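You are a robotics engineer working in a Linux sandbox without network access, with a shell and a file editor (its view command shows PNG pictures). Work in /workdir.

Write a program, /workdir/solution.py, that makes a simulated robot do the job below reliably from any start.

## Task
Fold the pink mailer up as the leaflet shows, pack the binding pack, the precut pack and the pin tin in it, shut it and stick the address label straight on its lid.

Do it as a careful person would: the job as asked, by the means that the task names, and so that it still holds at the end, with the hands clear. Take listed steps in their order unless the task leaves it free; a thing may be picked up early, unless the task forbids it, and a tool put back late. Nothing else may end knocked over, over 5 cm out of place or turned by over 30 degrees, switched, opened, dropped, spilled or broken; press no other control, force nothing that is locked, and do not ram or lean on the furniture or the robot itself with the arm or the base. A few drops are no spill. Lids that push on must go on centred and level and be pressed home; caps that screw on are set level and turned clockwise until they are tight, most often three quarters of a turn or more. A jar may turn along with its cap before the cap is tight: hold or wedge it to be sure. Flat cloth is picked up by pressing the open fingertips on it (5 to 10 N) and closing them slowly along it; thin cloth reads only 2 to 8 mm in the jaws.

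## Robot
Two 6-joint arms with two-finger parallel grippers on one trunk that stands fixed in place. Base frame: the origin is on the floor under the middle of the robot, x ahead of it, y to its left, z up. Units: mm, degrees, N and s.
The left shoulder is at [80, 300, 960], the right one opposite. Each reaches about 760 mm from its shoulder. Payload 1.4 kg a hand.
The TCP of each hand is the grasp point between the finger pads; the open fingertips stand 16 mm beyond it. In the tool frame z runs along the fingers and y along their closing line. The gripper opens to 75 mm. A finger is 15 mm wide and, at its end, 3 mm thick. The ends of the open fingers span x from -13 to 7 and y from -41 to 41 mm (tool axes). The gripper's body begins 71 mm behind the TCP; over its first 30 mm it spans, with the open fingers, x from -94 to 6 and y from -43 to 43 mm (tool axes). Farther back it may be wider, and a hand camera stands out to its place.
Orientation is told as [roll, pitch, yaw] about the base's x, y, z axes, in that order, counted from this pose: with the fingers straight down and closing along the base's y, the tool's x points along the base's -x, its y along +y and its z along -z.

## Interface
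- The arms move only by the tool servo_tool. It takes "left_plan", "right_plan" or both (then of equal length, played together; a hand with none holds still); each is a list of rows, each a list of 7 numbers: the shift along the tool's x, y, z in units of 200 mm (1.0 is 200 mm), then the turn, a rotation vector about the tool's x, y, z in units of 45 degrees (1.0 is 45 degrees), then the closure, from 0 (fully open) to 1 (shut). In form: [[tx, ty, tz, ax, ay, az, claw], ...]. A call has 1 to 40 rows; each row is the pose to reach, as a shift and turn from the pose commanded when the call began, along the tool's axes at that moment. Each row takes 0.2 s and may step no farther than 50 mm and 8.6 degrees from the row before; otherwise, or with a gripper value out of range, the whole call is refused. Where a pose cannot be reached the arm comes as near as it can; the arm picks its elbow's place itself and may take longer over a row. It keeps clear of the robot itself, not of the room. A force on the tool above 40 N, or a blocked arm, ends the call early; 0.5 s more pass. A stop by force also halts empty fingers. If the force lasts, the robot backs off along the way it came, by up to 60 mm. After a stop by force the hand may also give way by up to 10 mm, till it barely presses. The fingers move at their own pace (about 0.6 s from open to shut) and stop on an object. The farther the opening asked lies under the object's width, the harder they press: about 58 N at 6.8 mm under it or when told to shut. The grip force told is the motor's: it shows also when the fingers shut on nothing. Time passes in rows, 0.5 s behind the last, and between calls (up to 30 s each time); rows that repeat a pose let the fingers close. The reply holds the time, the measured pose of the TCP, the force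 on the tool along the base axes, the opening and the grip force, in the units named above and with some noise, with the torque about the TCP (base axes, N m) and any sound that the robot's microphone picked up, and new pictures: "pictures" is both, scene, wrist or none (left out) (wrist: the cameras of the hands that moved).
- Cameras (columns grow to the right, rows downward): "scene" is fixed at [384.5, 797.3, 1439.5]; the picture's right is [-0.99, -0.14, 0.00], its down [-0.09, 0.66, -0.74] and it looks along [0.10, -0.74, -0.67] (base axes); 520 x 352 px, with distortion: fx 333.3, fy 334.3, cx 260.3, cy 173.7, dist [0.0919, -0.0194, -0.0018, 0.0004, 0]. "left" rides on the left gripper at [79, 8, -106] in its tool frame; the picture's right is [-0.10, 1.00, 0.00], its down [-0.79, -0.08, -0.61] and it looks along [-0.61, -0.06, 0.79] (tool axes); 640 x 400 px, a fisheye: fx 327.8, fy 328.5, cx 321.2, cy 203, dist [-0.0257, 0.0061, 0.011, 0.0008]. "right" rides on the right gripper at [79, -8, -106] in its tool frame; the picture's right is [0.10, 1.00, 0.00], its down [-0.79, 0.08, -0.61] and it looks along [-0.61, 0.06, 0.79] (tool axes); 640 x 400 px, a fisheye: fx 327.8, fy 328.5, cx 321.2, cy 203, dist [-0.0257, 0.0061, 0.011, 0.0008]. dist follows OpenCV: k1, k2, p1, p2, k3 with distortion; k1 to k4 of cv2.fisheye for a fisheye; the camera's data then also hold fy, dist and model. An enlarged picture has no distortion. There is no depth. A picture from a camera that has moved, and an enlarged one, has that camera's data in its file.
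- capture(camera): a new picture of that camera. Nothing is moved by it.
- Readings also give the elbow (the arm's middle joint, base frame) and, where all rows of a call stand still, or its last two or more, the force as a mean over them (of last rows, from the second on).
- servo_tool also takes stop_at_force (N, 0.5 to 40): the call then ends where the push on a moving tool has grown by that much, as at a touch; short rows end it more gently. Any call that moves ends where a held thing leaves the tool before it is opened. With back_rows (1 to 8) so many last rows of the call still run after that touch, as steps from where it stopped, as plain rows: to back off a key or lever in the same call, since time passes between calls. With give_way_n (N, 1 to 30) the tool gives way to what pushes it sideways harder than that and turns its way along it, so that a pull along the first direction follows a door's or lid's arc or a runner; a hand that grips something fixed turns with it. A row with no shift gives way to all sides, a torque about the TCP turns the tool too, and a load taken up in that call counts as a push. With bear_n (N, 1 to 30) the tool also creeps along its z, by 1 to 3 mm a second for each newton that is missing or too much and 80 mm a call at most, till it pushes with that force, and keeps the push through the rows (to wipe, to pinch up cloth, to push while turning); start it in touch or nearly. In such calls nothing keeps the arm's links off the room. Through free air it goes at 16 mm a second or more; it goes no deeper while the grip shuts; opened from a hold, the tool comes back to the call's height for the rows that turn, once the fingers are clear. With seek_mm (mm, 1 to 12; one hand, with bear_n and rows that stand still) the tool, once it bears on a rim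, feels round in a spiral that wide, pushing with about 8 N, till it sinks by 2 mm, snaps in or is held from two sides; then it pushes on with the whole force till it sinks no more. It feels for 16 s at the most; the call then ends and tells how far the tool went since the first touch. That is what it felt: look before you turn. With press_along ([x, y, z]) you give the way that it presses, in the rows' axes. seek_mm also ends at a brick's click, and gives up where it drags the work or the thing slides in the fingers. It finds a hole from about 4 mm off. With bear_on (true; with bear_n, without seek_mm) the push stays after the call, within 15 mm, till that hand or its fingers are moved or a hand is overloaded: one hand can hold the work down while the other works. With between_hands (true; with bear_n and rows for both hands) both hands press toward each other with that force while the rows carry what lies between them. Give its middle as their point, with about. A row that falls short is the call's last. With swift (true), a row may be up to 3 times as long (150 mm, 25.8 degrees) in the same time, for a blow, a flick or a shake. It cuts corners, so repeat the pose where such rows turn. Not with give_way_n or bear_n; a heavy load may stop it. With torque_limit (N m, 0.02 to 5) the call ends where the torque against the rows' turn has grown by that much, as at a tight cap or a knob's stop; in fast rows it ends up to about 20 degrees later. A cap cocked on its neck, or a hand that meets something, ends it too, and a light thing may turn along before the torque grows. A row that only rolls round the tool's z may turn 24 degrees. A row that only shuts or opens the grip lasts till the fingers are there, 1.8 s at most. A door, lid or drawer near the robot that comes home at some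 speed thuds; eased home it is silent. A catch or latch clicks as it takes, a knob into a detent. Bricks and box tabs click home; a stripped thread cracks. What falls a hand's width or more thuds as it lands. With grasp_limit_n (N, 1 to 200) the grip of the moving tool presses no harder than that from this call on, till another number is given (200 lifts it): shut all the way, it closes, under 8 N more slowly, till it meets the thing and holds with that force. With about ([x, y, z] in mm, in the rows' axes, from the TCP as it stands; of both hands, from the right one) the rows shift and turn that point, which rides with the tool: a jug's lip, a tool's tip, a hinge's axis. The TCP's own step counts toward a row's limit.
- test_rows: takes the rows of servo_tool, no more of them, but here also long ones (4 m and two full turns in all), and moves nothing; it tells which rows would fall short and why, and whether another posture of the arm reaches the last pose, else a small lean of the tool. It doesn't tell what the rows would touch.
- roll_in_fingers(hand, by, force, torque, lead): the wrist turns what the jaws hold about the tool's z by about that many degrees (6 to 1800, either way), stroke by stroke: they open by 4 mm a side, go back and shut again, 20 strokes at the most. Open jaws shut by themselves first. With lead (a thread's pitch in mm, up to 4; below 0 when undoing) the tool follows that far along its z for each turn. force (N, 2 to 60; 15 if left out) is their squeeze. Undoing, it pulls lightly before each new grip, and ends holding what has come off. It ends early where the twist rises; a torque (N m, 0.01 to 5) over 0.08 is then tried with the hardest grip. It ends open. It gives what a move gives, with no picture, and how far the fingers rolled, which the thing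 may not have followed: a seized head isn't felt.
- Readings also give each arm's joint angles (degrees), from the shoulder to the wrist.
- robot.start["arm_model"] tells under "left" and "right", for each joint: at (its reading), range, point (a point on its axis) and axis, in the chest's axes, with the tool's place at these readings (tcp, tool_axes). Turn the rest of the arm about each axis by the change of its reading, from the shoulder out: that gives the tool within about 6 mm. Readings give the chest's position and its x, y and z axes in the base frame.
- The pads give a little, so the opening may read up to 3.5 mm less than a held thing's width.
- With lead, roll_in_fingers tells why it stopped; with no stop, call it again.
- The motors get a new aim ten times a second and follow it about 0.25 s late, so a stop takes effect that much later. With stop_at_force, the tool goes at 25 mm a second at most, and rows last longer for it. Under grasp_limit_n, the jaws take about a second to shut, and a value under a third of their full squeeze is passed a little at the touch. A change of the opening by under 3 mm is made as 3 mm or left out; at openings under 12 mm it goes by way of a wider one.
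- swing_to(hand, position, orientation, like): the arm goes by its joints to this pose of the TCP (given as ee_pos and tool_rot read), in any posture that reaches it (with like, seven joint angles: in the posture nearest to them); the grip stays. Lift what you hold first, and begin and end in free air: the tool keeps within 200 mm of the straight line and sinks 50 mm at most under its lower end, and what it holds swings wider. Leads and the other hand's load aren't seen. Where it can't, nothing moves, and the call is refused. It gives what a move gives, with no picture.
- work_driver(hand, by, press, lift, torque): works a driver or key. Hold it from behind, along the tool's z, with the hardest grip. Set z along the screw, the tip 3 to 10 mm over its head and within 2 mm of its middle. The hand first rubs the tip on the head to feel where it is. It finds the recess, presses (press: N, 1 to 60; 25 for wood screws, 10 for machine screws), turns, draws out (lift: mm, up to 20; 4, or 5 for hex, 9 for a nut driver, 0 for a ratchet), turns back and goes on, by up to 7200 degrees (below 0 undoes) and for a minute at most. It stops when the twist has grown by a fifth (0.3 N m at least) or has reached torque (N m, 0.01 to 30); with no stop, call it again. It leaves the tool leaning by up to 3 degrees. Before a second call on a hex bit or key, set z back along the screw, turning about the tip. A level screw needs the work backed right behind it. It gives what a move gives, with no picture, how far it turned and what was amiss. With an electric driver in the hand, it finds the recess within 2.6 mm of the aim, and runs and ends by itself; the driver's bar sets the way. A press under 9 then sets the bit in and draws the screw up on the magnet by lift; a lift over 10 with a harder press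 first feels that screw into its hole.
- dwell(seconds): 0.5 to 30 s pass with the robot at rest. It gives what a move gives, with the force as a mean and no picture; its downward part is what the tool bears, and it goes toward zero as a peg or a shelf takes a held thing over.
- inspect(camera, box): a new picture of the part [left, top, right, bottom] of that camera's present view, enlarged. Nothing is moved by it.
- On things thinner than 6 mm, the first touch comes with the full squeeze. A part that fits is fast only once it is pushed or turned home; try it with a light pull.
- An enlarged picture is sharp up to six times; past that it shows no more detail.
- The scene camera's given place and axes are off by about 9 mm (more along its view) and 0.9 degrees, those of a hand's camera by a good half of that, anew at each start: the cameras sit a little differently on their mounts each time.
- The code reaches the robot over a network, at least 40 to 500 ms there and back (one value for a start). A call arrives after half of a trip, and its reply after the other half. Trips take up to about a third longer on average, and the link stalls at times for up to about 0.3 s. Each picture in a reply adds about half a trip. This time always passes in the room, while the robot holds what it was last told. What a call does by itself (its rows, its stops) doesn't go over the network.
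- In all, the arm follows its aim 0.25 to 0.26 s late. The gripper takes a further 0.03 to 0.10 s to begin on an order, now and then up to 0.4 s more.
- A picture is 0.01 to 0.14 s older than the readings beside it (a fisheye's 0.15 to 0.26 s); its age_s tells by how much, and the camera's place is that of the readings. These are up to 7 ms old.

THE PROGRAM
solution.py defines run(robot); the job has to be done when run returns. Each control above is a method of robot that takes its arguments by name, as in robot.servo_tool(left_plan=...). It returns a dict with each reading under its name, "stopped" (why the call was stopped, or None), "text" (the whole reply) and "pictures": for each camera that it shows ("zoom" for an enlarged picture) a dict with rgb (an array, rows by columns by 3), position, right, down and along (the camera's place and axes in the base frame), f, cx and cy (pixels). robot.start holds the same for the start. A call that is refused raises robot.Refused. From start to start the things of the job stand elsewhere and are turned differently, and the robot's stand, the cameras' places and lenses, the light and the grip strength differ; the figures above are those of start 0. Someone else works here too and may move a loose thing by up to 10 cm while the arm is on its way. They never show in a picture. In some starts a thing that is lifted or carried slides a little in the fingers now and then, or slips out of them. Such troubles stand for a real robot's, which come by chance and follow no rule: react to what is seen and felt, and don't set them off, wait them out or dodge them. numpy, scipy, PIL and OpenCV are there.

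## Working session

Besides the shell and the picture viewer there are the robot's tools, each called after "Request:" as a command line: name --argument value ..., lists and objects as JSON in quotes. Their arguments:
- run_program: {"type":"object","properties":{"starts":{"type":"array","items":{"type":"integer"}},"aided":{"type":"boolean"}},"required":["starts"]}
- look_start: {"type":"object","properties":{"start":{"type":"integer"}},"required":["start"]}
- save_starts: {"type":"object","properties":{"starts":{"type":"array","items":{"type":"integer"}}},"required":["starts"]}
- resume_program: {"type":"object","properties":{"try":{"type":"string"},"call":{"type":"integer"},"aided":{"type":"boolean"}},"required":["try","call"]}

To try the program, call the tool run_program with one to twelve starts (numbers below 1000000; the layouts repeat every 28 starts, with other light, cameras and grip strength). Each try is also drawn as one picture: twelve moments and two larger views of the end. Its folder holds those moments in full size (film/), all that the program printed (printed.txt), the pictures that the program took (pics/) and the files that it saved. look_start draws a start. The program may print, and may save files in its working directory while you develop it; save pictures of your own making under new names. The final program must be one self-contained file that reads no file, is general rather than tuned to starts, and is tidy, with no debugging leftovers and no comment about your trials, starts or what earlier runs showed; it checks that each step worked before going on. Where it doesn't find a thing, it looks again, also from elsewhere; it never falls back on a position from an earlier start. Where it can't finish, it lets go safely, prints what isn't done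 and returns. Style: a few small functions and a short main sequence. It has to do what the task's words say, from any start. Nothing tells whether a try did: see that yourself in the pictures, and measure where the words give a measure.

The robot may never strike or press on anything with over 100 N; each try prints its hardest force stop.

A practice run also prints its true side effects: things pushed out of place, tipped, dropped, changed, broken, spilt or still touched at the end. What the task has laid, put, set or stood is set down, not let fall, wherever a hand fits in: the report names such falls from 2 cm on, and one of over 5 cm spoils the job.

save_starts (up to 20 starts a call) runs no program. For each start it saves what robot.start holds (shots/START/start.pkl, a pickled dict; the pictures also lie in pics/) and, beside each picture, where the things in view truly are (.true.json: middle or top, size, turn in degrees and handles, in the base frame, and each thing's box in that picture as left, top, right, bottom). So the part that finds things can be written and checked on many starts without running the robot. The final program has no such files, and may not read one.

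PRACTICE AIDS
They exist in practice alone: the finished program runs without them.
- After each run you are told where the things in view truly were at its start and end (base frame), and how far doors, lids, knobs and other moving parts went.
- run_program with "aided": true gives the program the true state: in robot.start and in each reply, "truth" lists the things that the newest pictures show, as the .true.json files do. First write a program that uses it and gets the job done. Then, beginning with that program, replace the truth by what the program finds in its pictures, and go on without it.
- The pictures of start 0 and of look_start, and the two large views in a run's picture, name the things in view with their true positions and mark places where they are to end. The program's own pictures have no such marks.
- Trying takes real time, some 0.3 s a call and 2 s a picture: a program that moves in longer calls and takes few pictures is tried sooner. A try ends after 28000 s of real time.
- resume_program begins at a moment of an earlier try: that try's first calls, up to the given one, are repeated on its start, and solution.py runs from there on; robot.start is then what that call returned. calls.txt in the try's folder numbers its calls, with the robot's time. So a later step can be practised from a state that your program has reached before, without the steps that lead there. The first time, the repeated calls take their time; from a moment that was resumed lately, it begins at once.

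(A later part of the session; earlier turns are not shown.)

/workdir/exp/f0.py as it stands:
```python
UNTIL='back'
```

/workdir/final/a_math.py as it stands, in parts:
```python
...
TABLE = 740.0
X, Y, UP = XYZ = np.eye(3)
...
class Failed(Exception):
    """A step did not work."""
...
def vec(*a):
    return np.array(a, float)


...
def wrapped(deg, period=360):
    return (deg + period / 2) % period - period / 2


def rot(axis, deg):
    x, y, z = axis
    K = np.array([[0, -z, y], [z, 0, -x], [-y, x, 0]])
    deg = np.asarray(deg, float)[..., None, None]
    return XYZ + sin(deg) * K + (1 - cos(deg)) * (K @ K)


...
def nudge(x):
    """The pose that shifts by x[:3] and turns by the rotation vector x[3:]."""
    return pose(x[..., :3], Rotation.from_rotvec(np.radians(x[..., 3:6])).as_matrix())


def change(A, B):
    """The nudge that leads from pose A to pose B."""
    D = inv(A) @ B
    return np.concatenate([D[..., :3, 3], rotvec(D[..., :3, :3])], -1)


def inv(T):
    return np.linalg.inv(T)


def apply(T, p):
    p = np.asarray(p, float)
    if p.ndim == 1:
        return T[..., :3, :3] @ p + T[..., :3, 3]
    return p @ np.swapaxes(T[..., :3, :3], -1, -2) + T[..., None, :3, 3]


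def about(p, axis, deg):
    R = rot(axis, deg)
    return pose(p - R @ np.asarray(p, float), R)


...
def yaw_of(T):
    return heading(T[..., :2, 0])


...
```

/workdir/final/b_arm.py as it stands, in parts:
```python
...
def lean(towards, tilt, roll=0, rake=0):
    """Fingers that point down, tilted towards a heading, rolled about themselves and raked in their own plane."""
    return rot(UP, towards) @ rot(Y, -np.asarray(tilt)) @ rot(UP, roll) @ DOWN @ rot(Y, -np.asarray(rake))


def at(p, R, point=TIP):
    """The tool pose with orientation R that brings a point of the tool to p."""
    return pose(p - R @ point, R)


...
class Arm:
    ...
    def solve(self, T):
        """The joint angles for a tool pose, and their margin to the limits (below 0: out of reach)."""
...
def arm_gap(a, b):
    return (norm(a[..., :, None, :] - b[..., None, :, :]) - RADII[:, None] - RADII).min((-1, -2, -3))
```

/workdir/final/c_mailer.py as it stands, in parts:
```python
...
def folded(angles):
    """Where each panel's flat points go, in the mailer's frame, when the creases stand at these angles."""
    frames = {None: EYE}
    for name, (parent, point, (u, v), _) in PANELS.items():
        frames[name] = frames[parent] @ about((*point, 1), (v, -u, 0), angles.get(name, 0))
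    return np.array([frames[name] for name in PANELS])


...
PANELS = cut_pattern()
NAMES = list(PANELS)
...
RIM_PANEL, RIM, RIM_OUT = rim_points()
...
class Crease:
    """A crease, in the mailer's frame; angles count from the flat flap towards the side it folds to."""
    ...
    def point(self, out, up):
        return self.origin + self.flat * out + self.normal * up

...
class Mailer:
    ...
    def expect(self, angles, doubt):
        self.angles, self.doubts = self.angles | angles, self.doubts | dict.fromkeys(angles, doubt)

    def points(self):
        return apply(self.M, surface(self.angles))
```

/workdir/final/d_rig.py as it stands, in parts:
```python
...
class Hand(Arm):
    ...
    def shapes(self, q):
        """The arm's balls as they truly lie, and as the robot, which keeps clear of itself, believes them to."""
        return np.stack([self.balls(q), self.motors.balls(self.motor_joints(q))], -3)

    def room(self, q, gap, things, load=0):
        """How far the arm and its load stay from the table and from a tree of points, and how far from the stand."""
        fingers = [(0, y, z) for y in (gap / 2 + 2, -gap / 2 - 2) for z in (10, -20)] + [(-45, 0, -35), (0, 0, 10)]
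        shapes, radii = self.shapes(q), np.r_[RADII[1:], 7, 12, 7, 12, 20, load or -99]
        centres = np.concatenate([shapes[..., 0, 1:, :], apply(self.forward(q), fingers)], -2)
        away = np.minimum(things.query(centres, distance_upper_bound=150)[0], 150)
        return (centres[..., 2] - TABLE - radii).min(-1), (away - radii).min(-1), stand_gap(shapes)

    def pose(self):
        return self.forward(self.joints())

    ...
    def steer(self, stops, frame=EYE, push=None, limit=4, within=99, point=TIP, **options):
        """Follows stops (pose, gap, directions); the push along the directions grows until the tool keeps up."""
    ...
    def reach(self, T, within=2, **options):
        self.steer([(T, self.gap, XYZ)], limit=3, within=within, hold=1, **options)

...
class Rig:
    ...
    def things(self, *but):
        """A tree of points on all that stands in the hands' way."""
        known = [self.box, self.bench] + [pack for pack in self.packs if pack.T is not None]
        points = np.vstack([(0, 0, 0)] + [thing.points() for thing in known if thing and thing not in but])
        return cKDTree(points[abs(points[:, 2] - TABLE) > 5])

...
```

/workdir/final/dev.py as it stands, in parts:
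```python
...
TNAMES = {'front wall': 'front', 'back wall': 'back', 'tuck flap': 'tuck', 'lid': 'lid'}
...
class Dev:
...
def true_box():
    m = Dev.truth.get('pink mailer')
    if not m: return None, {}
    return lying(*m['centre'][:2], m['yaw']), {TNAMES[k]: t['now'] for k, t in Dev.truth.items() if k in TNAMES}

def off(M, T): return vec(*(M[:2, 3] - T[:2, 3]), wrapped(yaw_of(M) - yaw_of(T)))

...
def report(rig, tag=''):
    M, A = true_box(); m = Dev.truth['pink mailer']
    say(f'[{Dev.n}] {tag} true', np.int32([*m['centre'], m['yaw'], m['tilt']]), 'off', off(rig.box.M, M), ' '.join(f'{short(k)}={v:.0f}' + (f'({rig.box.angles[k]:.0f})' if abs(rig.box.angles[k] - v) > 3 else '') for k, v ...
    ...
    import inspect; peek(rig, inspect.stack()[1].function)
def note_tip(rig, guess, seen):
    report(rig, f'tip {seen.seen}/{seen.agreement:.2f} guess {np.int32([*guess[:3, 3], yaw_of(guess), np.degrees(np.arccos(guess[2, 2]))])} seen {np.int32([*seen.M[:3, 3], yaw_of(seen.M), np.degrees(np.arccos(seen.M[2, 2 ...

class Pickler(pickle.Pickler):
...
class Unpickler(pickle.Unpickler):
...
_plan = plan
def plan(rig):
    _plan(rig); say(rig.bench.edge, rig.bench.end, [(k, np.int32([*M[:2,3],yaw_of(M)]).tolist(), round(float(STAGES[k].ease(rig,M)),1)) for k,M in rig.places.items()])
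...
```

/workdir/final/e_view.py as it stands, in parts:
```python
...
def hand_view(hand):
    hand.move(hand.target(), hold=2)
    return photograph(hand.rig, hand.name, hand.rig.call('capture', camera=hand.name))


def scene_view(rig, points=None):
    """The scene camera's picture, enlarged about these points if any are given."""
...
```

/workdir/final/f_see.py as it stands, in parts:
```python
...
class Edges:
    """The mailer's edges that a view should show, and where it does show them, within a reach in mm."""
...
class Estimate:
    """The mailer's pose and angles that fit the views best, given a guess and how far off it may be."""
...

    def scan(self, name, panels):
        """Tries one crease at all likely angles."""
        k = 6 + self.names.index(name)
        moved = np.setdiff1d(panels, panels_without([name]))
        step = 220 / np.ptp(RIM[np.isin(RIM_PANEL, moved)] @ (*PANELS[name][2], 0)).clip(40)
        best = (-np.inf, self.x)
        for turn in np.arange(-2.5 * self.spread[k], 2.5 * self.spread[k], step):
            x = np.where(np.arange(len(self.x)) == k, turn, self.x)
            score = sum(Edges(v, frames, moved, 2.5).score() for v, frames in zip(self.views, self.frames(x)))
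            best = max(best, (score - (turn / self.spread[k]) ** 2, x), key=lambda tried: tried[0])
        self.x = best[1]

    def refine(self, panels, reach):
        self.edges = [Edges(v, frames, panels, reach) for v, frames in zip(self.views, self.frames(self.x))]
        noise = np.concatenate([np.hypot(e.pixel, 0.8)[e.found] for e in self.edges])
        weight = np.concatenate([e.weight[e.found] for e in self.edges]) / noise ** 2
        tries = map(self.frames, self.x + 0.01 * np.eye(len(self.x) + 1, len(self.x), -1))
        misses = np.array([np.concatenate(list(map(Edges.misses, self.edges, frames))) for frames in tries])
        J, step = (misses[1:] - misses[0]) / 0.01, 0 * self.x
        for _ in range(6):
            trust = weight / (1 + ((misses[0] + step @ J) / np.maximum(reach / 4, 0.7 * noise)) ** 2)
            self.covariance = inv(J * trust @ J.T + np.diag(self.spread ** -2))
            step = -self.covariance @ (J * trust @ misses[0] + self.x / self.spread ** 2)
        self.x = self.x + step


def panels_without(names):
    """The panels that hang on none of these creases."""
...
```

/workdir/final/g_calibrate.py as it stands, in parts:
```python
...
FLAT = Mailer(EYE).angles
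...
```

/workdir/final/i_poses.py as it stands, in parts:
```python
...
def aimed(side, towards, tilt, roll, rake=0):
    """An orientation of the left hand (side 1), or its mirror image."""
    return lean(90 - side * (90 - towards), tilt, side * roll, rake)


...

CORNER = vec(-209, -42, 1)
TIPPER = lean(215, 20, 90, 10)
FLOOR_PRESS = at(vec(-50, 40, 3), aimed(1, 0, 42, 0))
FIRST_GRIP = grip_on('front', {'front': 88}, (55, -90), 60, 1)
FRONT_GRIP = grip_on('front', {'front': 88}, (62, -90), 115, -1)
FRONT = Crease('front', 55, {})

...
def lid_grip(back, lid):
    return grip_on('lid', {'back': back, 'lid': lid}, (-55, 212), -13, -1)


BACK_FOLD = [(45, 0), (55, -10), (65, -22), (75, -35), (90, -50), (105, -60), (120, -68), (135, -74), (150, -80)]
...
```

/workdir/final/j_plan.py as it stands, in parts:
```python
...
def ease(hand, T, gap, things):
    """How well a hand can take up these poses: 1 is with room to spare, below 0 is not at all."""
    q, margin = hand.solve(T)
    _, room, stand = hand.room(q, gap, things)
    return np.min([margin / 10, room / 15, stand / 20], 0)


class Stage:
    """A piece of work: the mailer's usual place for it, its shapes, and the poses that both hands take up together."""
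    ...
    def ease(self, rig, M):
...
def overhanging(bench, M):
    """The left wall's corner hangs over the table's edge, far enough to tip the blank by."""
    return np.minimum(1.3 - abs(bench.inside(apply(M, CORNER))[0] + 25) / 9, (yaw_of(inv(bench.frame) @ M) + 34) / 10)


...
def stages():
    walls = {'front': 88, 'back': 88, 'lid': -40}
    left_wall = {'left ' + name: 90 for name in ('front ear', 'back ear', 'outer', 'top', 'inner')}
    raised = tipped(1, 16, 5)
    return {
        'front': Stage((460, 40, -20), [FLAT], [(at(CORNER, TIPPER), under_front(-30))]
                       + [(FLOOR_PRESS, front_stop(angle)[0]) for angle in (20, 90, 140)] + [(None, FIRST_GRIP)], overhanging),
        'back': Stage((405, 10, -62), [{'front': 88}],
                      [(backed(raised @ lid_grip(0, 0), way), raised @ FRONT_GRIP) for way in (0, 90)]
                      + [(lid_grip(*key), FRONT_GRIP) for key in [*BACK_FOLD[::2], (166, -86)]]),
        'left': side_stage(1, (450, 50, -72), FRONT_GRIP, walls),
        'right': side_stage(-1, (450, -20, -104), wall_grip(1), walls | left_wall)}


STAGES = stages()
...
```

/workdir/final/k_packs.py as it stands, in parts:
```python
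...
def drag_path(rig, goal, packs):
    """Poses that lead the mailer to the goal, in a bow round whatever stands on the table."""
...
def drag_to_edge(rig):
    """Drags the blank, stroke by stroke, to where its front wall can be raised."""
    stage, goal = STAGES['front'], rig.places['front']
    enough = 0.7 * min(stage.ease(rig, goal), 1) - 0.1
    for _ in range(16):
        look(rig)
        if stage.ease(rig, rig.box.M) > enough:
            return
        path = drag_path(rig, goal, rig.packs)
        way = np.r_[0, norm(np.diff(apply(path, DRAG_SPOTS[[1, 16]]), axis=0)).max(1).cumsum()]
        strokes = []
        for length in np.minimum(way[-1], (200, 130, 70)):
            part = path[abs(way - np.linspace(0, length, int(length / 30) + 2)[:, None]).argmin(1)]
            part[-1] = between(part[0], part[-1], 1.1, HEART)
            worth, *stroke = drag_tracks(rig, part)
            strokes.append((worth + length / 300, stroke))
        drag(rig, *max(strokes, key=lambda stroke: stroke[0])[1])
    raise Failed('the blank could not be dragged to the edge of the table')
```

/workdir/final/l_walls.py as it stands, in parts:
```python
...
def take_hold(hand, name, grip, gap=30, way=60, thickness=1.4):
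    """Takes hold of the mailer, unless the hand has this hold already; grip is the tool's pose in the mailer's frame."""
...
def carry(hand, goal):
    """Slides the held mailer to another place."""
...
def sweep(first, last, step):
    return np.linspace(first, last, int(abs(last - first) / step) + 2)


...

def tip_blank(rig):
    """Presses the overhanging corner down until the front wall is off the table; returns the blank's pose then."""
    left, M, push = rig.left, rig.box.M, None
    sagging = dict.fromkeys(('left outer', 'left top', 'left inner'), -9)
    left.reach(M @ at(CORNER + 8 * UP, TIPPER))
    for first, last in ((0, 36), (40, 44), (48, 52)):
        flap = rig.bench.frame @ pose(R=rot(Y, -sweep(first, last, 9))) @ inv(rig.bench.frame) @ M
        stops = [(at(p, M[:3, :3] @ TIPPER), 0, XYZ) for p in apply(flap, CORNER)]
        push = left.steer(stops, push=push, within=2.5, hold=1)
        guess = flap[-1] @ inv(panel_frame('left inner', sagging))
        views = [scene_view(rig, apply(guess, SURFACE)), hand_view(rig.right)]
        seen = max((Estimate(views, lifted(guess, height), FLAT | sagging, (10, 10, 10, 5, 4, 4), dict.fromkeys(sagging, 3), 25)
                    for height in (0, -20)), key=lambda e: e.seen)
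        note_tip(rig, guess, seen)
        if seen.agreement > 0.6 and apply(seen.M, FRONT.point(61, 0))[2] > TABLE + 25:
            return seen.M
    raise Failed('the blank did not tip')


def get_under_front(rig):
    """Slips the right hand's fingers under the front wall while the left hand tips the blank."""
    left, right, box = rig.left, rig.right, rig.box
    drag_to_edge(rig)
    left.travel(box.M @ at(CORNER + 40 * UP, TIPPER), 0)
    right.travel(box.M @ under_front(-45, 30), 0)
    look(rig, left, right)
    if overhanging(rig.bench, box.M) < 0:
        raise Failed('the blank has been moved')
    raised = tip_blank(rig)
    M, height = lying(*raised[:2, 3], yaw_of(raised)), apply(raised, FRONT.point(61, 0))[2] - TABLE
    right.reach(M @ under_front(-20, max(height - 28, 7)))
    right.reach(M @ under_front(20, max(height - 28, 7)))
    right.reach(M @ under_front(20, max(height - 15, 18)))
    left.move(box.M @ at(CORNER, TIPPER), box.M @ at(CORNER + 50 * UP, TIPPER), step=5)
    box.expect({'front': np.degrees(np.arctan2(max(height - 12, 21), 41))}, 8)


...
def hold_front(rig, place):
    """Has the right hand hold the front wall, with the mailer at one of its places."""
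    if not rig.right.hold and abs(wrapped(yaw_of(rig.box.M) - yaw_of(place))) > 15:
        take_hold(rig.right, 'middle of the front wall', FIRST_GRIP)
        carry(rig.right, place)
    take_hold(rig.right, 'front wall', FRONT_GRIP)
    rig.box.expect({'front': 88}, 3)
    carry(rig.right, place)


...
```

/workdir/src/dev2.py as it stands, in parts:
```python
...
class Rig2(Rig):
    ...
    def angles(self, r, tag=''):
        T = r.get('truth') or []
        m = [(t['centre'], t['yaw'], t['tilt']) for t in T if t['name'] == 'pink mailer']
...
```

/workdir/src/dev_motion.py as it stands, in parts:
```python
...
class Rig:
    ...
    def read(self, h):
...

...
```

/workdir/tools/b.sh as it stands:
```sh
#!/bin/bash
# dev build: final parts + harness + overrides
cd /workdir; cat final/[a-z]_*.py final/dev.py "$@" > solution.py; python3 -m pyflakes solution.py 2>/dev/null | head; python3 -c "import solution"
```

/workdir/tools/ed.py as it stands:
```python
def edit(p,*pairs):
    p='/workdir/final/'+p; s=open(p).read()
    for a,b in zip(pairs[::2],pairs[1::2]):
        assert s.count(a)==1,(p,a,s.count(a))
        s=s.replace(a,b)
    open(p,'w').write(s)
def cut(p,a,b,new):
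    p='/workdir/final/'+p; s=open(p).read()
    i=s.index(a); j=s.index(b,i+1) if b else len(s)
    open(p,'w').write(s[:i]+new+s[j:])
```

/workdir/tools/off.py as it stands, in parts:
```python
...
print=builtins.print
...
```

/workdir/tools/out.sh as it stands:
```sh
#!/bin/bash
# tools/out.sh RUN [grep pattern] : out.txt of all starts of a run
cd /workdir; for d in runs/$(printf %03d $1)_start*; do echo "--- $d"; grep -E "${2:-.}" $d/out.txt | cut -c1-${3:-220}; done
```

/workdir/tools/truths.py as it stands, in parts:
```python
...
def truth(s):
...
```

Request:
run_program --starts '[1,5,14]' --aided true

```text
start 1: the program ran to its end; ended at 656 s after 374 calls; force stops 0; side effects: swap box left inner is still touched; picture: runs/061_start1/film.png
truly, at the start (base frame, mm): pink mailer middle [480.0, 1.0, 741.0], turned 49.0 degrees; binding pack middle [279.0, -338.0, 748.0], turned 44.0 degrees; pink mailer inside top [477.0, 3.0, 742.0], turned 49.0 degrees; precut pack middle [478.0, 221.0, 748.0], turned -22.0 degrees; pin tin middle [502.0, 303.0, 748.0], turned -93.0 degrees; address label middle [484.0, -406.0, 815.0], turned -124.0 degrees; pink mailer lid middle [345.0, 116.0, 741.0], turned to 0.0 degrees (shut 90.0, open 0.0); pink mailer left inner wall middle [356.0, -144.0, 741.0], turned to 0.0 degrees (shut 90.0, open 0.0); pink mailer left wall top middle [378.0, -119.0, 741.0], turned to 0.0 degrees (shut 90.0, open 0.0); pink mailer left lid wing middle [274.0, 35.0, 741.0], turned to 0.0 degrees (shut 90.0, open 0.0); pink mailer tuck flap middle [281.0, 172.0, 741.0], turned to -0.0 degrees (shut 90.0, open 0.0); pink mailer back wall middle [412.0, 59.0, 741.0], turned to -0.0 degrees (shut 90.0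, open 0.0); pink mailer left outer wall middle [399.0, -94.0, 741.0], turned to -0.0 degrees (shut 90.0, open 0.0); pink mailer left back ear middle [338.0, -31.0, 741.0], turned to 0.0 degrees (shut 90.0, open 0.0); pink mailer left front ear middle [471.0, -145.0, 741.0], turned to -0.0 degrees (shut 90.0, open 0.0); pink mailer right lid wing middle [415.0, 200.0, 741.0], turned to 0.0 degrees (shut 90.0, open 0.0)
truly, at the end (base frame, mm): pink mailer middle [382.0, 120.0, 770.0], turned -9.0 degrees; pink mailer inside top [383.0, 124.0, 772.0], turned -9.0 degrees; precut pack middle [322.0, 441.0, 748.0], turned -61.0 degrees; address label middle [484.0, -406.0, 815.0], turned -124.0 degrees; pink mailer left inner wall middle [205.0, 156.0, 747.0], turned to -27.3 degrees (shut 90.0, open 0.0); pink mailer left wall top middle [227.0, 147.0, 770.0], turned to -14.5 degrees (shut 90.0, open 0.0); pink mailer left outer wall middle [259.0, 141.0, 773.0], turned to -8.7 degrees (shut 90.0, open 0.0); pink mailer left front ear middle [252.0, 54.0, 761.0], turned to 0.0 degrees (shut 90.0, open 0.0); pink mailer front wall middle [367.0, 34.0, 753.0], turned to 0.0 degrees (shut 90.0, open 0.0); pink mailer right front ear middle [482.0, 16.0, 747.0], turned to 0.8 degrees (shut 90.0, open 0.0); pink mailer left back ear middle [282.0, 224.0, 793.0], turned to 0.0 degrees (shut 90.0, open 0.0); pink mailer right outer wall middle [504.0, 100.0, 762.0], turned to -0.0 degrees (shut 90.0, open 0.0); pink mailer right wall top middle [537.0, 95.0, 760.0], turned to 0.0 degrees (shut 90.0, open 0.0); pink mailer back wall middle [397.0, 207.0, 786.0], turned to -1.3 degrees (shut 90.0, open 0.0); pink mailer left lid wing middle [305.0, 312.0, 807.0], turned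 to 0.0 degrees (shut 90.0, open 0.0); pink mailer right inner wall middle [570.0, 90.0, 758.0], turned to 0.0 degrees (shut 90.0, open 0.0)
truly, parts that move: pink mailer lid turns from 90 (shut) to 0 (open) degrees: 0 at the start, 0 to 0 on the way, 0 at the end; pink mailer left inner wall turns from 90 (shut) to 0 (open) degrees: 0 at the start, -27.3 to 0 on the way, -27.3 at the end; pink mailer left wall top turns from 90 (shut) to 0 (open) degrees: 0 at the start, -14.9 to 0 on the way, -14.5 at the end; pink mailer left lid wing turns from 90 (shut) to 0 (open) degrees: 0 at the start, 0 to 0 on the way, 0 at the end; pink mailer tuck flap turns from 90 (shut) to 0 (open) degrees: -0 at the start, -0 to -0 on the way, 0 at the end; pink mailer back wall turns from 90 (shut) to 0 (open) degrees: -0 at the start, -1.3 to -0 on the way, -1.3 at the end; pink mailer left outer wall turns from 90 (shut) to 0 (open) degrees: -0 at the start, -8.7 to -0 on the way, -8.7 at the end; pink mailer left back ear turns from 90 (shut) to 0 (open) degrees: 0 at the start, 0 to 0 on the way, 0 at the end

start 5: the program ran to its end; ended at 503 s after 312 calls; force stops 0; side effects: swap box left inner is still touched; picture: runs/061_start5/film.png
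truly, at the start (base frame, mm): pink mailer middle [442.0, -127.0, 741.0], turned -95.0 degrees; binding pack middle [499.0, -459.0, 748.0], turned 156.0 degrees; pink mailer inside top [446.0, -128.0, 742.0], turned -95.0 degrees; precut pack middle [550.0, 180.0, 748.0], turned -150.0 degrees; pin tin middle [643.0, 91.0, 748.0], turned 71.0 degrees; address label middle [668.0, -369.0, 815.0], turned -89.0 degrees; pink mailer right front ear middle [344.0, -235.0, 741.0], turned to -0.0 degrees (shut 90.0, open 0.0); pink mailer right inner wall middle [425.0, -317.0, 741.0], turned to 0.0 degrees (shut 90.0, open 0.0); pink mailer right wall top middle [428.0, -284.0, 741.0], turned to 0.0 degrees (shut 90.0, open 0.0); pink mailer right outer wall middle [431.0, -251.0, 741.0], turned to -0.0 degrees (shut 90.0, open 0.0); pink mailer front wall middle [353.0, -119.0, 741.0], turned to 0.0 degrees (shut 90.0, open 0.0); pink mailer right back ear middle [519.0, -252.0, 741.0], turned to 0.0 degrees (shut 90.0, open 0.0); pink mailer back wall middle [531.0, -135.0, 741.0], turned to -0.0 degrees (shut 90.0, open 0.0); pink mailer right lid wing middle [611.0, -252.0, 741.0], turned to 0.0 degrees (shut 90.0, open 0.0); pink mailer left front ear middle [365.0, -3.0, 741.0], turned to -0.0 degrees (shut 90.0, open 0.0); pink mailer left outer wall middle [454.0, -3.0, 741.0], turned to -0.0 degrees (shut 90.0, open 0.0)
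truly, at the end (base frame, mm): pink mailer middle [531.0, 28.0, 770.0], turned -13.0 degrees; binding pack middle [499.0, -459.0, 748.0], turned 156.0 degrees; pink mailer inside top [532.0, 31.0, 772.0], turned -13.0 degrees; precut pack middle [465.0, 350.0, 748.0], turned 149.0 degrees; address label middle [668.0, -369.0, 815.0], turned -89.0 degrees; pink mailer left inner wall middle [355.0, 76.0, 746.0], turned to -20.1 degrees (shut 90.0, open 0.0); pink mailer left wall top middle [379.0, 66.0, 767.0], turned to -14.9 degrees (shut 90.0, open 0.0); pink mailer left outer wall middle [410.0, 57.0, 771.0], turned to -8.6 degrees (shut 90.0, open 0.0); pink mailer left front ear middle [397.0, -29.0, 756.0], turned to 0.0 degrees (shut 90.0, open 0.0); pink mailer front wall middle [510.0, -57.0, 751.0], turned to 0.1 degrees (shut 90.0, open 0.0); pink mailer right front ear middle [624.0, -82.0, 747.0], turned to 0.3 degrees (shut 90.0, open 0.0); pink mailer left back ear middle [438.0, 138.0, 793.0], turned to 0.0 degrees (shut 90.0, open 0.0); pink mailer right outer wall middle [652.0, 0.0, 765.0], turned to -0.0 degrees (shut 90.0, open 0.0); pink mailer right wall top middle [685.0, -8.0, 764.0], turned to 0.1 degrees (shut 90.0, open 0.0); pink mailer left lid wing middle [467.0, 223.0, 811.0], turned to -0.0 degrees (shut 90.0, open 0.0); pink mailer back wall middle [552.0, 113.0, 789.0], turned to -1.1 degrees (shut 90.0, open 0.0)
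truly, parts that move: pink mailer right front ear turns from 90 (shut) to 0 (open) degrees: -0 at the start, -0 to 0.3 on the way, 0.3 at the end; pink mailer right inner wall turns from 90 (shut) to 0 (open) degrees: 0 at the start, 0 to 0 on the way, -0 at the end; pink mailer right wall top turns from 90 (shut) to 0 (open) degrees: 0 at the start, 0 to 0.1 on the way, 0.1 at the end; pink mailer right outer wall turns from 90 (shut) to 0 (open) degrees: -0 at the start, -0 to -0 on the way, -0 at the end; pink mailer front wall turns from 90 (shut) to 0 (open) degrees: 0 at the start, 0 to 0.1 on the way, 0.1 at the end; pink mailer right back ear turns from 90 (shut) to 0 (open) degrees: 0 at the start, 0 to 0 on the way, -0 at the end; pink mailer back wall turns from 90 (shut) to 0 (open) degrees: -0 at the start, -1.1 to -0 on the way, -1.1 at the end; pink mailer right lid wing turns from 90 (shut) to 0 (open) degrees: 0 at the start, 0 to 0 on the way, 0 at the end

start 14: the program ran to its end; ended at 679 s after 375 calls; force stops 0; side effects: none; picture: runs/061_start14/film.png
truly, at the start (base frame, mm): pink mailer middle [495.0, 171.0, 741.0], turned -156.0 degrees; binding pack middle [400.0, -237.0, 748.0], turned 116.0 degrees; pink mailer inside top [496.0, 167.0, 742.0], turned -156.0 degrees; precut pack middle [354.0, 319.0, 748.0], turned -120.0 degrees; pin tin middle [478.0, 367.0, 748.0], turned -148.0 degrees; address label middle [523.0, -287.0, 815.0], turned -94.0 degrees; pink mailer right front ear middle [352.0, 204.0, 741.0], turned to -0.0 degrees (shut 90.0, open 0.0); pink mailer front wall middle [459.0, 252.0, 741.0], turned to 0.0 degrees (shut 90.0, open 0.0); pink mailer right outer wall middle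 [381.0, 121.0, 741.0], turned to -0.0 degrees (shut 90.0, open 0.0); pink mailer right inner wall middle [320.0, 94.0, 741.0], turned to 0.0 degrees (shut 90.0, open 0.0); pink mailer right wall top middle [350.0, 108.0, 741.0], turned to 0.0 degrees (shut 90.0, open 0.0); pink mailer right back ear middle [423.0, 43.0, 741.0], turned to 0.0 degrees (shut 90.0, open 0.0); pink mailer left front ear middle [567.0, 298.0, 741.0], turned to -0.0 degrees (shut 90.0, open 0.0); pink mailer right lid wing middle [467.0, -37.0, 741.0], turned to 0.0 degrees (shut 90.0, open 0.0); pink mailer left outer wall middle [609.0, 221.0, 741.0], turned to -0.0 degrees (shut 90.0, open 0.0); pink mailer back wall middle [531.0, 89.0, 741.0], turned to -0.0 degrees (shut 90.0, open 0.0)
truly, at the end (base frame, mm): pink mailer middle [431.0, 100.0, 741.0], turned -22.0 degrees; binding pack middle [403.0, -352.0, 748.0], turned -122.0 degrees; pink mailer inside top [433.0, 104.0, 742.0], turned -22.0 degrees; precut pack middle [315.0, 458.0, 748.0], turned 28.0 degrees; address label middle [523.0, -287.0, 815.0], turned -94.0 degrees; pink mailer front wall middle [398.0, 17.0, 742.0], turned to 1.1 degrees (shut 90.0, open 0.0); pink mailer right front ear middle [507.0, -25.0, 742.0], turned to 0.0 degrees (shut 90.0, open 0.0); pink mailer right outer wall middle [547.0, 54.0, 741.0], turned to 0.0 degrees (shut 90.0, open 0.0); pink mailer right wall top middle [578.0, 42.0, 741.0], turned to 0.0 degrees (shut 90.0, open 0.0); pink mailer right inner wall middle [608.0, 30.0, 741.0], turned to 0.0 degrees (shut 90.0, open 0.0); pink mailer back wall middle [464.0, 184.0, 741.0], turned to 0.0 degrees (shut 90.0, open 0.0); pink mailer right back ear middle [572.0, 139.0, 741.0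], turned to 0.0 degrees (shut 90.0, open 0.0); pink mailer left front ear middle [290.0, 62.0, 742.0], turned to 0.0 degrees (shut 90.0, open 0.0); pink mailer left outer wall middle [315.0, 146.0, 742.0], turned to 2.3 degrees (shut 90.0, open 0.0); pink mailer left wall top middle [285.0, 159.0, 744.0], turned to 1.0 degrees (shut 90.0, open 0.0); pink mailer left back ear middle [355.0, 225.0, 741.0], turned to 0.0 degrees (shut 90.0, open 0.0)
truly, parts that move: pink mailer right front ear turns from 90 (shut) to 0 (open) degrees: -0 at the start, -0 to -0 on the way, 0 at the end; pink mailer front wall turns from 90 (shut) to 0 (open) degrees: 0 at the start, 0 to 1.1 on the way, 1.1 at the end; pink mailer right outer wall turns from 90 (shut) to 0 (open) degrees: -0 at the start, -0.1 to -0 on the way, 0 at the end; pink mailer right inner wall turns from 90 (shut) to 0 (open) degrees: 0 at the start, 0 to 0.1 on the way, 0 at the end; pink mailer right wall top turns from 90 (shut) to 0 (open) degrees: 0 at the start, -0.1 to 0 on the way, 0 at the end; pink mailer right back ear turns from 90 (shut) to 0 (open) degrees: 0 at the start, 0 to 0 on the way, 0 at the end; pink mailer left front ear turns from 90 (shut) to 0 (open) degrees: -0 at the start, -0 to -0 on the way, 0 at the end; pink mailer right lid wing turns from 90 (shut) to 0 (open) degrees: 0 at the start, 0 to 0 on the way, 0 at the end
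```

```bash
cd /workdir && tools/out.sh 61 | grep -v "put "
```

```text
--- runs/061_start1
== 0 cal done: call 108 t=221 cpu=8
[201.  -0.] 320 [('front', [392, 103, -16], 0.0), ('back', [353, -8, -66], 1.0), ('left', [450, 50, -72], 1.4), ('right', [450, 7, -104], 1.4)]
== 1 plan done: call 139 t=295 cpu=10
== 2 clear done: call 196 t=403 cpu=14
[197] look 80/0.99 true [480   0 741  49   0] off [-1.1  2.1  0.7] 
[226] look 435/0.88 true [345  63 741  28   0] off [-0.7 -1.3  0.4] 
[249] look 525/0.91 true [379 114 741  -3   0] off [-2.  -0.7 -0.3] 
[267] look 126/0.94 true [384 104 741 -10   0] off [-1.  -1.2 -0.1] 
[280] look 130/0.88 true [391 104 741 -14   0] off [-1.3 -1.5  0.6] 
[293] look 140/0.90 true [393 105 741 -15   0] off [-1.6 -1.2  0.3] 
[308] look 144/0.92 true [393 105 741 -15   0] off [-1.2 -1.4  0.1] 
[324] look 141/0.89 true [393 105 741 -15   0] off [-1.  -1.6 -0.1] 
== 3 drag done: call 324 t=595 cpu=18
[325] look 140/0.89 true [393 105 741 -15   0] off [-1.1 -1.6 -0.1] 
[326] look 141/0.90 true [393 105 741 -15   0] off [-1.1 -1.5 -0.1] 
[336] look 479/0.96 true [393 105 741 -15   0] off [-1.  -1.8 -0.1] 
[352] tip 277/0.85 guess [381 106 794 -13  12] seen [387 108 760 -12   7] front z 4 true [388 110 762 -13   8] off [ 4.  -6.8 -2.1] li=-13(0) lt=-13(0) lo=-7(0)
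[363] tip 73/0.22 guess [371 106 819 -13  19] seen [390 130 795  -7  13] front z 35 true [384 116 769 -11  11] off [  8.  -12.8  -4.1] li=-23(0) lt=-14(0) lo=-9(0)
[374] tip 37/0.14 guess [359 106 842 -14  26] seen [363  89 812 -15  25] front z 84 true [382 120 770  -9  11] off [ 10.  -16.8  -6.1] li=-27(0) lt=-14(0) lo=-9(0)
== FAILED in front at call 374: Failed('the blank did not tip') ['fold_front:1529', 'get_under_front:1516', 'tip_blank:1504']
--- runs/061_start14
== 0 cal done: call 108 t=197 cpu=8
[255.  -0.] 426 [('front', [438, 94, -20], 1.1), ('back', [399, 10, -62], 1.1), ('left', [450, 50, -72], 1.8), ('right', [406, 70, -108], 1.1)]
== 1 plan done: call 139 t=270 cpu=10
   [190] *** {'stopped': 'stopped in row 40 (left hand): the held thing left the tool; the commanded pose is now the measured one', 'heard': 'thud'}
   [190] !!! stopped in row 40 (left hand): the held thing left the tool; the commanded pose is now the measured one
   [195] *** {'right hand out of reach, approached as far as the arm can': 'row 3 (row 3: joint 4 at its end (1 is at the shoulder); short by 18.0 mm and 0.0 degrees)'}
== 2 clear done: call 197 t=386 cpu=13
[198] look 307/0.98 true [ 495  171  741 -156    0] off [-4.4 11.3  1.2] 
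[228] look 823/0.93 true [ 385  144  741 -109    0] off [-2.4  9.5  1.2] 
[248] look 831/0.94 true [386 119 741 -84   0] off [-2.7  9.   1.4] 
[269] look 772/0.93 true [395  95 741 -59   0] off [-1.1  9.   1.6] 
[290] look 826/0.96 true [432  86 741 -25   0] off [-1.4 10.5  1.7] 
== 3 drag done: call 290 t=535 cpu=18
[291] look 220/0.96 true [432  86 741 -25   0] off [-1.3 10.5  1.8] 
[292] look 220/0.96 true [432  86 741 -25   0] off [-1.4 10.5  1.8] 
[302] look 464/0.92 true [432  86 741 -25   0] off [-2.6 10.6  1.7] 
[318] tip 243/0.79 guess [421 102 786 -20  15] seen [421 106 772 -17  14] front z 3 true [423  97 774 -20  16] off [ 6.4 -0.4 -3.3] lo=-9(0) lt=-14(0) li=-15(0)
[329] tip 162/0.61 guess [413 101 810 -21  22] seen [408  83 795 -17  15] front z 28 true [421 102 779 -18  18] off [ 8.4 -5.4 -5.3] lo=-9(0) lt=-15(0) li=-19(0)
[342] look 328/0.85 true [432  98 741 -22   0] off [-1.4 11.4  2.1] front=1(28) li=-6(0)
[363] look 439/0.64 true [431 100 741 -22   0] off [-0.5  9.9  2. ] front=1(100) li=-6(0)
== 4 front done: call 365 t=661 cpu=20
[370] look 274/0.70 true [431 100 741 -22   0] off [-0.2 10.5  1.9] front=1(100) li=-6(0)
== FAILED in back at call 375: Failed('the right hand missed the middle of the front wall') ['fold_back:1581', 'hold_front:1551', 'take_hold:1452']
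--- runs/061_start5
== 0 cal done: call 108 t=196 cpu=7
[361.   0.] 268 [('front', [550, 13, -16], 1.0), ('back', [465, 55, -54], 1.1), ('left', [450, 50, -72], 1.1), ('right', [450, -20, -104], 1.7)]
== 1 plan done: call 139 t=266 cpu=10
   [167] !!! the precut pack is not between the fingers
   [176] !!! the precut pack has been moved
== 2 clear done: call 199 t=360 cpu=14
[200] look 249/0.97 true [ 442 -127  741  -95    0] off [10.7 -3.3 -0.7] 
[224] look 727/0.92 true [ 466 -100  741  -63    0] off [11.  -4.  -0.8] 
[247] look 833/0.92 true [529 -12 741 -28   0] off [10.  -5.8 -0.7] 
[267] look 804/0.93 true [539  16 741 -18   0] off [10.7 -6.9 -0.8] 
== 3 drag done: call 267 t=462 cpu=17
[268] look 225/0.94 true [539  16 741 -18   0] off [10.6 -6.1 -0.6] 
[269] look 224/0.93 true [539  16 741 -18   0] off [11.4 -3.9 -0.6] 
[278] look 405/0.92 true [539  16 741 -18   0] off [10.5 -5.5 -0.8] 
[292] tip 213/0.87 guess [539  14 792 -16  13] seen [545  15 762 -16   8] front z 5 true [535  22 763 -16   9] off [ 14.5 -11.5  -2.8] lo=-6(0) lt=-12(0) li=-12(0)
[301] tip 35/0.15 guess [530  14 817 -17  19] seen [535  19 809 -14  18] front z 86 true [533  25 768 -14  11] off [ 16.5 -14.5  -4.8] lo=-8(0) lt=-14(0) li=-15(0)
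[312] tip 24/0.11 guess [518  15 839 -18  27] seen [529  24 810 -11  18] front z 82 true [531  28 770 -13  12] off [ 18.5 -17.5  -5.8] lo=-9(0) lt=-15(0) li=-20(0)
== FAILED in front at call 312: Failed('the blank did not tip') ['fold_front:1529', 'get_under_front:1516', 'tip_blank:1504']
```

```bash
cd /workdir; python3 - <<'E'
exec(open('/workdir/tools/ed.py').read())
edit('i_poses.py','CORNER = vec(-209, -42, 1)','CORNER = vec(-210, 35, 1)','TIPPER = lean(215, 20, 90, 10)','TIPPER = lean(180, 20, 90, 10)',
"FRONT = Crease('front', 55, {})","FRONT = Crease('front', 35, {})","(55, -90), 60, 1)","(35, -90), 55, 1)")
edit('j_plan.py','(yaw_of(inv(bench.frame) @ M) + 34) / 10)','1.6 - abs(yaw_of(inv(bench.frame) @ M) - 10) / 7)',"Stage((460, 40, -20)","Stage((460, 0, 8)",
"+ [(lid_grip(*key), FRONT_GRIP) for key in [*BACK_FOLD[::2], (166, -86)]]),","+ [(lid_grip(*key), FRONT_GRIP) for key in [*BACK_FOLD[::2], (166, -86)]] + [(None, FIRST_GRIP)]),")
E
tools/b.sh exp/f0.py; cat > /tmp/p3.py <<'E'
exec(open('/workdir/tools/off.py').read())
def load(s):
    u=Unpickler(open(f'/tmp/rig{s}.pkl','rb')); u.robot=None; return u.load()
for s in (1,4,5,10,14,20,22,25):
    rig=load(s); S._plan(rig); st=STAGES['front']; M=rig.places['front']; things=cKDTree(rig.bench.points())
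    print(s,int(rig.bench.edge[0]),[(np.int32([*M[:2,3],yaw_of(M)]).tolist(),round(float(STAGES[k].ease(rig,M)),1)) for k,M in list(rig.places.items())[:2]],'room',int(rig.bench.room(apply(M,st.outline)).min()),
      *[[None if T is None else np.int32([h.solve(M@T)[1],*h.room(h.solve(M@T)[0],30,things)[1:]]).tolist() for h,T in zip(rig.hands,p)][k] for p,k in zip([st.pairs[0]]*2+[st.pairs[1]]*2+st.pairs[2:],(0,1,0,1,1,1,1))],
      [int(arm_gap(*(h.shapes(h.solve(M@T)[0]) for h,T in zip(rig.hands,p)))) for p in st.pairs[:4]])
E
python3 /tmp/p3.py
```

```text
1 202 [([392, 36, 4], 0.3), ([413, 118, -46], 0.9)] room 47 [51, 108, 5] [38, 79, 117] [38, 108, 14] [43, 108, 119] [51, 108, 110] [59, 108, 103] [66, 108, 104] [171, 144, 65, 20]
4 303 [([490, 0, 8], 1.0), ([419, 1, -58], 1.1)] room 63 [42, 108, 103] [23, 54, 85] [56, 108, 104] [34, 100, 92] [61, 108, 117] [57, 108, 116] [50, 108, 115] [173, 144, 65, 20]
5 361 [([550, 36, 4], 0.8), ([465, 55, -54], 1.1)] room 69 [29, 108, 110] [8, 59, 71] [63, 108, 119] [14, 102, 78] [33, 108, 103] [25, 108, 98] [17, 108, 94] [176, 140, 62, 15]
10 248 [([438, -18, 12], 0.7), ([413, 19, -58], 1.0)] room 55 [51, 108, 51] [34, 20, 94] [52, 108, 53] [37, 46, 102] [64, 108, 127] [65, 108, 126] [69, 108, 126] [171, 141, 60, 13]
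14 255 [([438, 99, 12], 1.0), ([413, 19, -58], 1.0)] room 66 [52, 108, 46] [35, 19, 95] [38, 108, 53] [40, 54, 99] [60, 108, 119] [50, 108, 114] [40, 108, 112] [173, 144, 65, 20]
20 251 [([430, 135, 16], 0.8), ([429, 91, -50], 0.9)] room 25 [44, 108, 41] [27, 108, 88] [31, 108, 44] [32, 108, 92] [48, 108, 112] [38, 108, 107] [29, 108, 104] [173, 144, 65, 15]
22 298 [([490, 108, 4], 0.4), ([411, 19, -54], 1.1)] room 61 [45, 108, 104] [37, 8, 95] [43, 108, 105] [38, 51, 96] [45, 108, 112] [30, 108, 104] [19, 108, 98] [170, 135, 58, 8]
25 346 [([528, 18, 4], 0.7), ([449, 19, -58], 1.1)] room 36 [38, 108, 114] [18, 20, 83] [65, 108, 122] [25, 21, 89] [46, 79, 113] [39, 104, 109] [31, 108, 107] [178, 144, 65, 20]
```

```bash
cd /workdir && python3 - <<'E'
exec(open('/workdir/tools/ed.py').read())
edit('i_poses.py',"FRONT = Crease('front', 35, {})","FRONT = Crease('front', 45, {})","(35, -90), 55, 1)","(45, -90), 62, 1)","aimed(1, 0, 42, 0))\nFIRST","aimed(1, -15, 42, 0))\nFIRST")
edit('j_plan.py'," + [(None, FIRST_GRIP)]),\n        'left'","),\n        'left'")
edit('l_walls.py','''    if not rig.right.hold and abs(wrapped(yaw_of(rig.box.M) - yaw_of(place))) > 15:
        take_hold(rig.right, 'middle of the front wall', FIRST_GRIP)
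        carry(rig.right, place)
    take_hold(rig.right, 'front wall', FRONT_GRIP)
    rig.box.expect({'front': 88}, 3)
    carry(rig.right, place)
''','''    right, things = rig.right, rig.things(rig.box)
    if not right.hold and ease(right, rig.box.M @ FRONT_GRIP, 30, things) < 0.8:
        path = drag_path(rig, place, rig.packs)
        take_hold(right, 'middle of the front wall', FIRST_GRIP)
        carry(right, path[np.minimum(*(ease(right, path @ grip, 30, things) for grip in (FIRST_GRIP, FRONT_GRIP))).argmax()])
    take_hold(right, 'front wall', FRONT_GRIP)
    rig.box.expect({'front': 88}, 3)
    carry(right, place)
''')
cut('l_walls.py','def tip_blank','def get_under_front','''def tip_blank(rig):
    """Presses the overhanging corner down until the front wall is off the table; returns the blank's pose then."""
    left, M, push = rig.left, rig.box.M, None
    sagging = {'left outer': -6, 'left top': -11, 'left inner': -11}
    left.reach(M @ at(CORNER + 8 * UP, TIPPER))
    for first, last in ((0, 32), (36, 42), (46, 52)):
        flap = rig.bench.frame @ pose(R=rot(Y, -sweep(first, last, 9))) @ inv(rig.bench.frame) @ M
        stops = [(at(p, M[:3, :3] @ TIPPER), 0, XYZ) for p in apply(flap, CORNER)]
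        push = left.steer(stops, push=push, within=2.5, hold=1)
        guesses = [M @ pose(-7 * X) @ about(220 * X, Y, roll) @ about(290 * Y, X, -pitch) for roll in (1, 4) for pitch in (1, 4)]
        views = [scene_view(rig, rig.box.points()), hand_view(rig.right)]
        seen = max((Estimate(views, guess, FLAT | sagging, (10, 10, 10, 4, 4, 4), dict.fromkeys(sagging, 4), 20)
                    for guess in guesses), key=lambda e: e.seen)
        note_tip(rig, M, seen)
        if seen.agreement > 0.6 and apply(seen.M, FRONT.point(61, 0))[2] > TABLE + 25:
            return seen.M
    raise Failed('the blank did not tip')


''')
edit('k_packs.py','''    enough = 0.7 * min(stage.ease(rig, goal), 1) - 0.1
''','''    enough = min(stage.ease(rig, goal), 1) - 0.6
''','''        if stage.ease(rig, rig.box.M) > enough:''','''        if stage.ease(rig, rig.box.M) > enough and overhanging(rig.bench, rig.box.M) > 0.4:''')
cut('f_see.py','    def scan(','    def refine(','''    def scan(self, name, panels):
        """Tries one crease at all angles, and takes the best as the guess."""
        k, (M, angles) = 6 + self.names.index(name), self.guess
        moved = np.setdiff1d(panels, panels_without([name]))
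        step = 220 / np.ptp(RIM[np.isin(RIM_PANEL, moved)] @ (*PANELS[name][2], 0)).clip(40)

        def score(turn):
            frames = self.frames(np.where(np.arange(len(self.x)) == k, turn, self.x))
            odds = 4 * np.log1p((turn / self.spread[k]) ** 2)
            return sum(Edges(v, own, moved, 2.5).score() for v, own in zip(self.views, frames)) - odds

        turn = max(np.arange(-70 if name == 'lid' or 'ear' in name else -10, 135, step) - angles[name], key=score)
        self.guess, self.x[k] = (M, angles | {name: angles[name] + turn}), 0

''')
edit('dev.py','''def note_tip(rig, guess, seen):
    report(rig, f'tip {seen.seen}/{seen.agreement:.2f} guess {np.int32([*guess[:3, 3], yaw_of(guess), np.degrees(np.arccos(guess[2, 2]))])} seen {np.int32([*seen.M[:3, 3], yaw_of(seen.M), np.degrees(np.arccos(seen.M[2, 2]))])} front z {apply(seen.M, FRONT.point(61, 0))[2] - TABLE:.0f}')
''','''def true_pose():
    M, A = true_box(); F = folded(A); names = [k for k in TNAMES if Dev.fresh.get(k, -9) >= Dev.n - 3 and 'wing' not in k and 'ear' not in k]
    def middle(k): o = np.array(PANELS[k][3]); return vec(*(o.min(0) + o.max(0)) / 2, 1)
    P = np.array([(0, 0, 1)] + [apply(F[NAMES.index(TNAMES[k])], middle(TNAMES[k])) for k in names]); Q = np.array([Dev.truth[k]['centre'] for k in ['pink mailer'] + names])
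    return M @ nudge(least_squares(lambda x: (apply(M @ nudge(x), P) - Q).ravel(), np.zeros(6)).x)
def note_tip(rig, guess, seen):
    T = true_pose()
    report(rig, f'tip {seen.seen}/{seen.agreement:.2f} seen {change(guess, seen.M)} true {change(guess, T)} front z {apply(seen.M, FRONT.point(61, 0))[2] - TABLE:.0f} ({apply(T, FRONT.point(61, 0))[2] - TABLE:.0f})')
''')
E
cat > exp/f0.py <<'E'
UNTIL='back'
def patch(rig): plan(rig)
E
tools/b.sh exp/f0.py; python3 /tmp/p3.py | cut -c1-80,170-
```

```text
1 202 [([392, 36, 4], 0.3), ([353, -26, -66], 1.1)] room 47 [51, 108, 5] [38, 751, 74, 29]
4 303 [([490, 0, 8], 1.2), ([405, 10, -62], 1.5)] room 63 [42, 108, 103] [18, 49 74, 33]
5 361 [([542, 18, 4], 0.6), ([465, 55, -54], 1.1)] room 71 [30, 108, 109] [6, 481, 30]
10 248 [([438, 0, 8], 1.1), ([405, 10, -62], 1.3)] room 54 [51, 108, 51] [35, 21 68, 28]
14 255 [([438, 99, 12], 1.1), ([399, 10, -62], 1.0)] room 66 [52, 108, 46] [33, , 74, 33]
20 251 [([438, 99, 16], 1.0), ([405, 10, -62], 1.2)] room 35 [52, 108, 48] [20, 51, 73, 25]
22 298 [([482, 108, 4], 0.5), ([405, 10, -62], 1.4)] room 69 [46, 108, 96] [36, 5, 22]
25 346 [([528, 18, 4], 0.7), ([449, 19, -58], 1.1)] room 36 [38, 108, 114] [13, 4, 33]
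```

Request:
resume_program --try "061_start5" --call 199 --aided true

```text
start 5: the program ran to its end; ended at 509 s after 95 calls; force stops 0; side effects: none; picture: runs/062_start5/film.png
truly, at the start (base frame, mm): pink mailer middle [442.0, -127.0, 741.0], turned -95.0 degrees; binding pack middle [499.0, -459.0, 748.0], turned 156.0 degrees; pink mailer inside top [446.0, -128.0, 742.0], turned -95.0 degrees; precut pack middle [550.0, 180.0, 748.0], turned -150.0 degrees; pin tin middle [643.0, 91.0, 748.0], turned 71.0 degrees; address label middle [668.0, -369.0, 815.0], turned -89.0 degrees; pink mailer right front ear middle [344.0, -235.0, 741.0], turned to -0.0 degrees (shut 90.0, open 0.0); pink mailer right inner wall middle [425.0, -317.0, 741.0], turned to 0.0 degrees (shut 90.0, open 0.0); pink mailer right wall top middle [428.0, -284.0, 741.0], turned to 0.0 degrees (shut 90.0, open 0.0); pink mailer right outer wall middle [431.0, -251.0, 741.0], turned to -0.0 degrees (shut 90.0, open 0.0); pink mailer front wall middle [353.0, -119.0, 741.0], turned to 0.0 degrees (shut 90.0, open 0.0); pink mailer right back ear middle [519.0, -252.0, 741.0], turned to 0.0 degrees (shut 90.0, open 0.0); pink mailer back wall middle [531.0, -135.0, 741.0], turned to -0.0 degrees (shut 90.0, open 0.0); pink mailer right lid wing middle [611.0, -252.0, 741.0], turned to 0.0 degrees (shut 90.0, open 0.0); pink mailer left front ear middle [365.0, -3.0, 741.0], turned to -0.0 degrees (shut 90.0, open 0.0); pink mailer left outer wall middle [454.0, -3.0, 741.0], turned to -0.0 degrees (shut 90.0, open 0.0)
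truly, at the end (base frame, mm): pink mailer middle [531.0, 23.0, 741.0], turned 4.0 degrees; binding pack middle [499.0, -459.0, 748.0], turned 156.0 degrees; pink mailer inside top [531.0, 27.0, 742.0], turned 4.0 degrees; precut pack middle [465.0, 350.0, 748.0], turned 149.0 degrees; pin tin middle [590.0, 394.0, 748.0], turned 120.0 degrees; address label middle [668.0, -369.0, 815.0], turned -89.0 degrees; pink mailer left front ear middle [421.0, -74.0, 741.0], turned to -0.0 degrees (shut 90.0, open 0.0); pink mailer left inner wall middle [341.0, 8.0, 741.0], turned to -0.0 degrees (shut 90.0, open 0.0); pink mailer left wall top middle [374.0, 11.0, 741.0], turned to 0.3 degrees (shut 90.0, open 0.0); pink mailer left back ear middle [408.0, 102.0, 741.0], turned to 0.0 degrees (shut 90.0, open 0.0); pink mailer left outer wall middle [407.0, 13.0, 741.0], turned to 0.0 degrees (shut 90.0, open 0.0); pink mailer front wall middle [538.0, -66.0, 741.0], turned to -0.0 degrees (shut 90.0, open 0.0); pink mailer left lid wing middle [409.0, 193.0, 741.0], turned to 0.0 degrees (shut 90.0, open 0.0); pink mailer back wall middle [524.0, 112.0, 741.0], turned to -0.0 degrees (shut 90.0, open 0.0); pink mailer lid middle [517.0, 200.0, 741.0], turned to 0.0 degrees (shut 90.0, open 0.0); pink mailer right front ear middle [654.0, -56.0, 741.0], turned to 0.0 degrees (shut 90.0, open 0.0)
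truly, parts that move: pink mailer right front ear turns from 90 (shut) to 0 (open) degrees: -0 at the start, -0 to -0 on the way, 0 at the end; pink mailer right inner wall turns from 90 (shut) to 0 (open) degrees: 0 at the start, 0 to 0 on the way, -0 at the end; pink mailer right wall top turns from 90 (shut) to 0 (open) degrees: 0 at the start, 0 to 0.1 on the way, 0.1 at the end; pink mailer right outer wall turns from 90 (shut) to 0 (open) degrees: -0 at the start, -0 to -0 on the way, -0 at the end; pink mailer front wall turns from 90 (shut) to 0 (open) degrees: 0 at the start, 0 to 0 on the way, -0 at the end; pink mailer right back ear turns from 90 (shut) to 0 (open) degrees: 0 at the start, 0 to 0 on the way, 0 at the end; pink mailer back wall turns from 90 (shut) to 0 (open) degrees: -0 at the start, -0 to -0 on the way, -0 at the end; pink mailer right lid wing turns from 90 (shut) to 0 (open) degrees: 0 at the start, 0 to 0 on the way, 0 at the end
```

```bash
cd /workdir && tools/out.sh 62
```

```text
--- runs/062_start5
resumed (0, -61, '/workdir/runs/061_start5/state199.pkl')
[361.   0.] 268 [('front', [542, 18, 4], 0.6), ('back', [465, 55, -54], 1.1), ('left', [450, 50, -72], 1.1), ('right', [450, -20, -104], 1.7)]
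[200] look 246/0.95 true [ 442 -127  741  -95    0] off [10.8 -3.2 -0.7] 
[224] look 726/0.92 true [ 454 -113  741  -58    0] off [11.  -3.4 -0.8] 
[247] look 702/0.92 true [499 -56 741 -16   0] off [10.6 -5.3 -0.4] 
[275] look 751/0.90 true [523  19 741   2   0] off [10.9 -7.3 -0.4] 
[291] look 217/0.86 true [531  23 741   4   0] off [10.7 -7.1 -0. ] 
== 3 drag done: call 291 t=506 cpu=5
[292] look 222/0.88 true [531  23 741   4   0] off [10.5 -6.4 -0. ] 
[293] look 215/0.88 true [531  23 741   4   0] off [10.5 -4.6 -0.2] 
   [294] *** {'left hand out of reach, approached as far as the arm can': 'row 10 (row 10: the arm would meet the other arm; short by 28.0 mm and 6.0 degrees)'}
== FAILED in front at call 294: Failed('the left hand fell short of its way') ['fold_front:1531', 'get_under_front:1513', 'travel:451', 'move:411', 'move:503', 'play:528']
```

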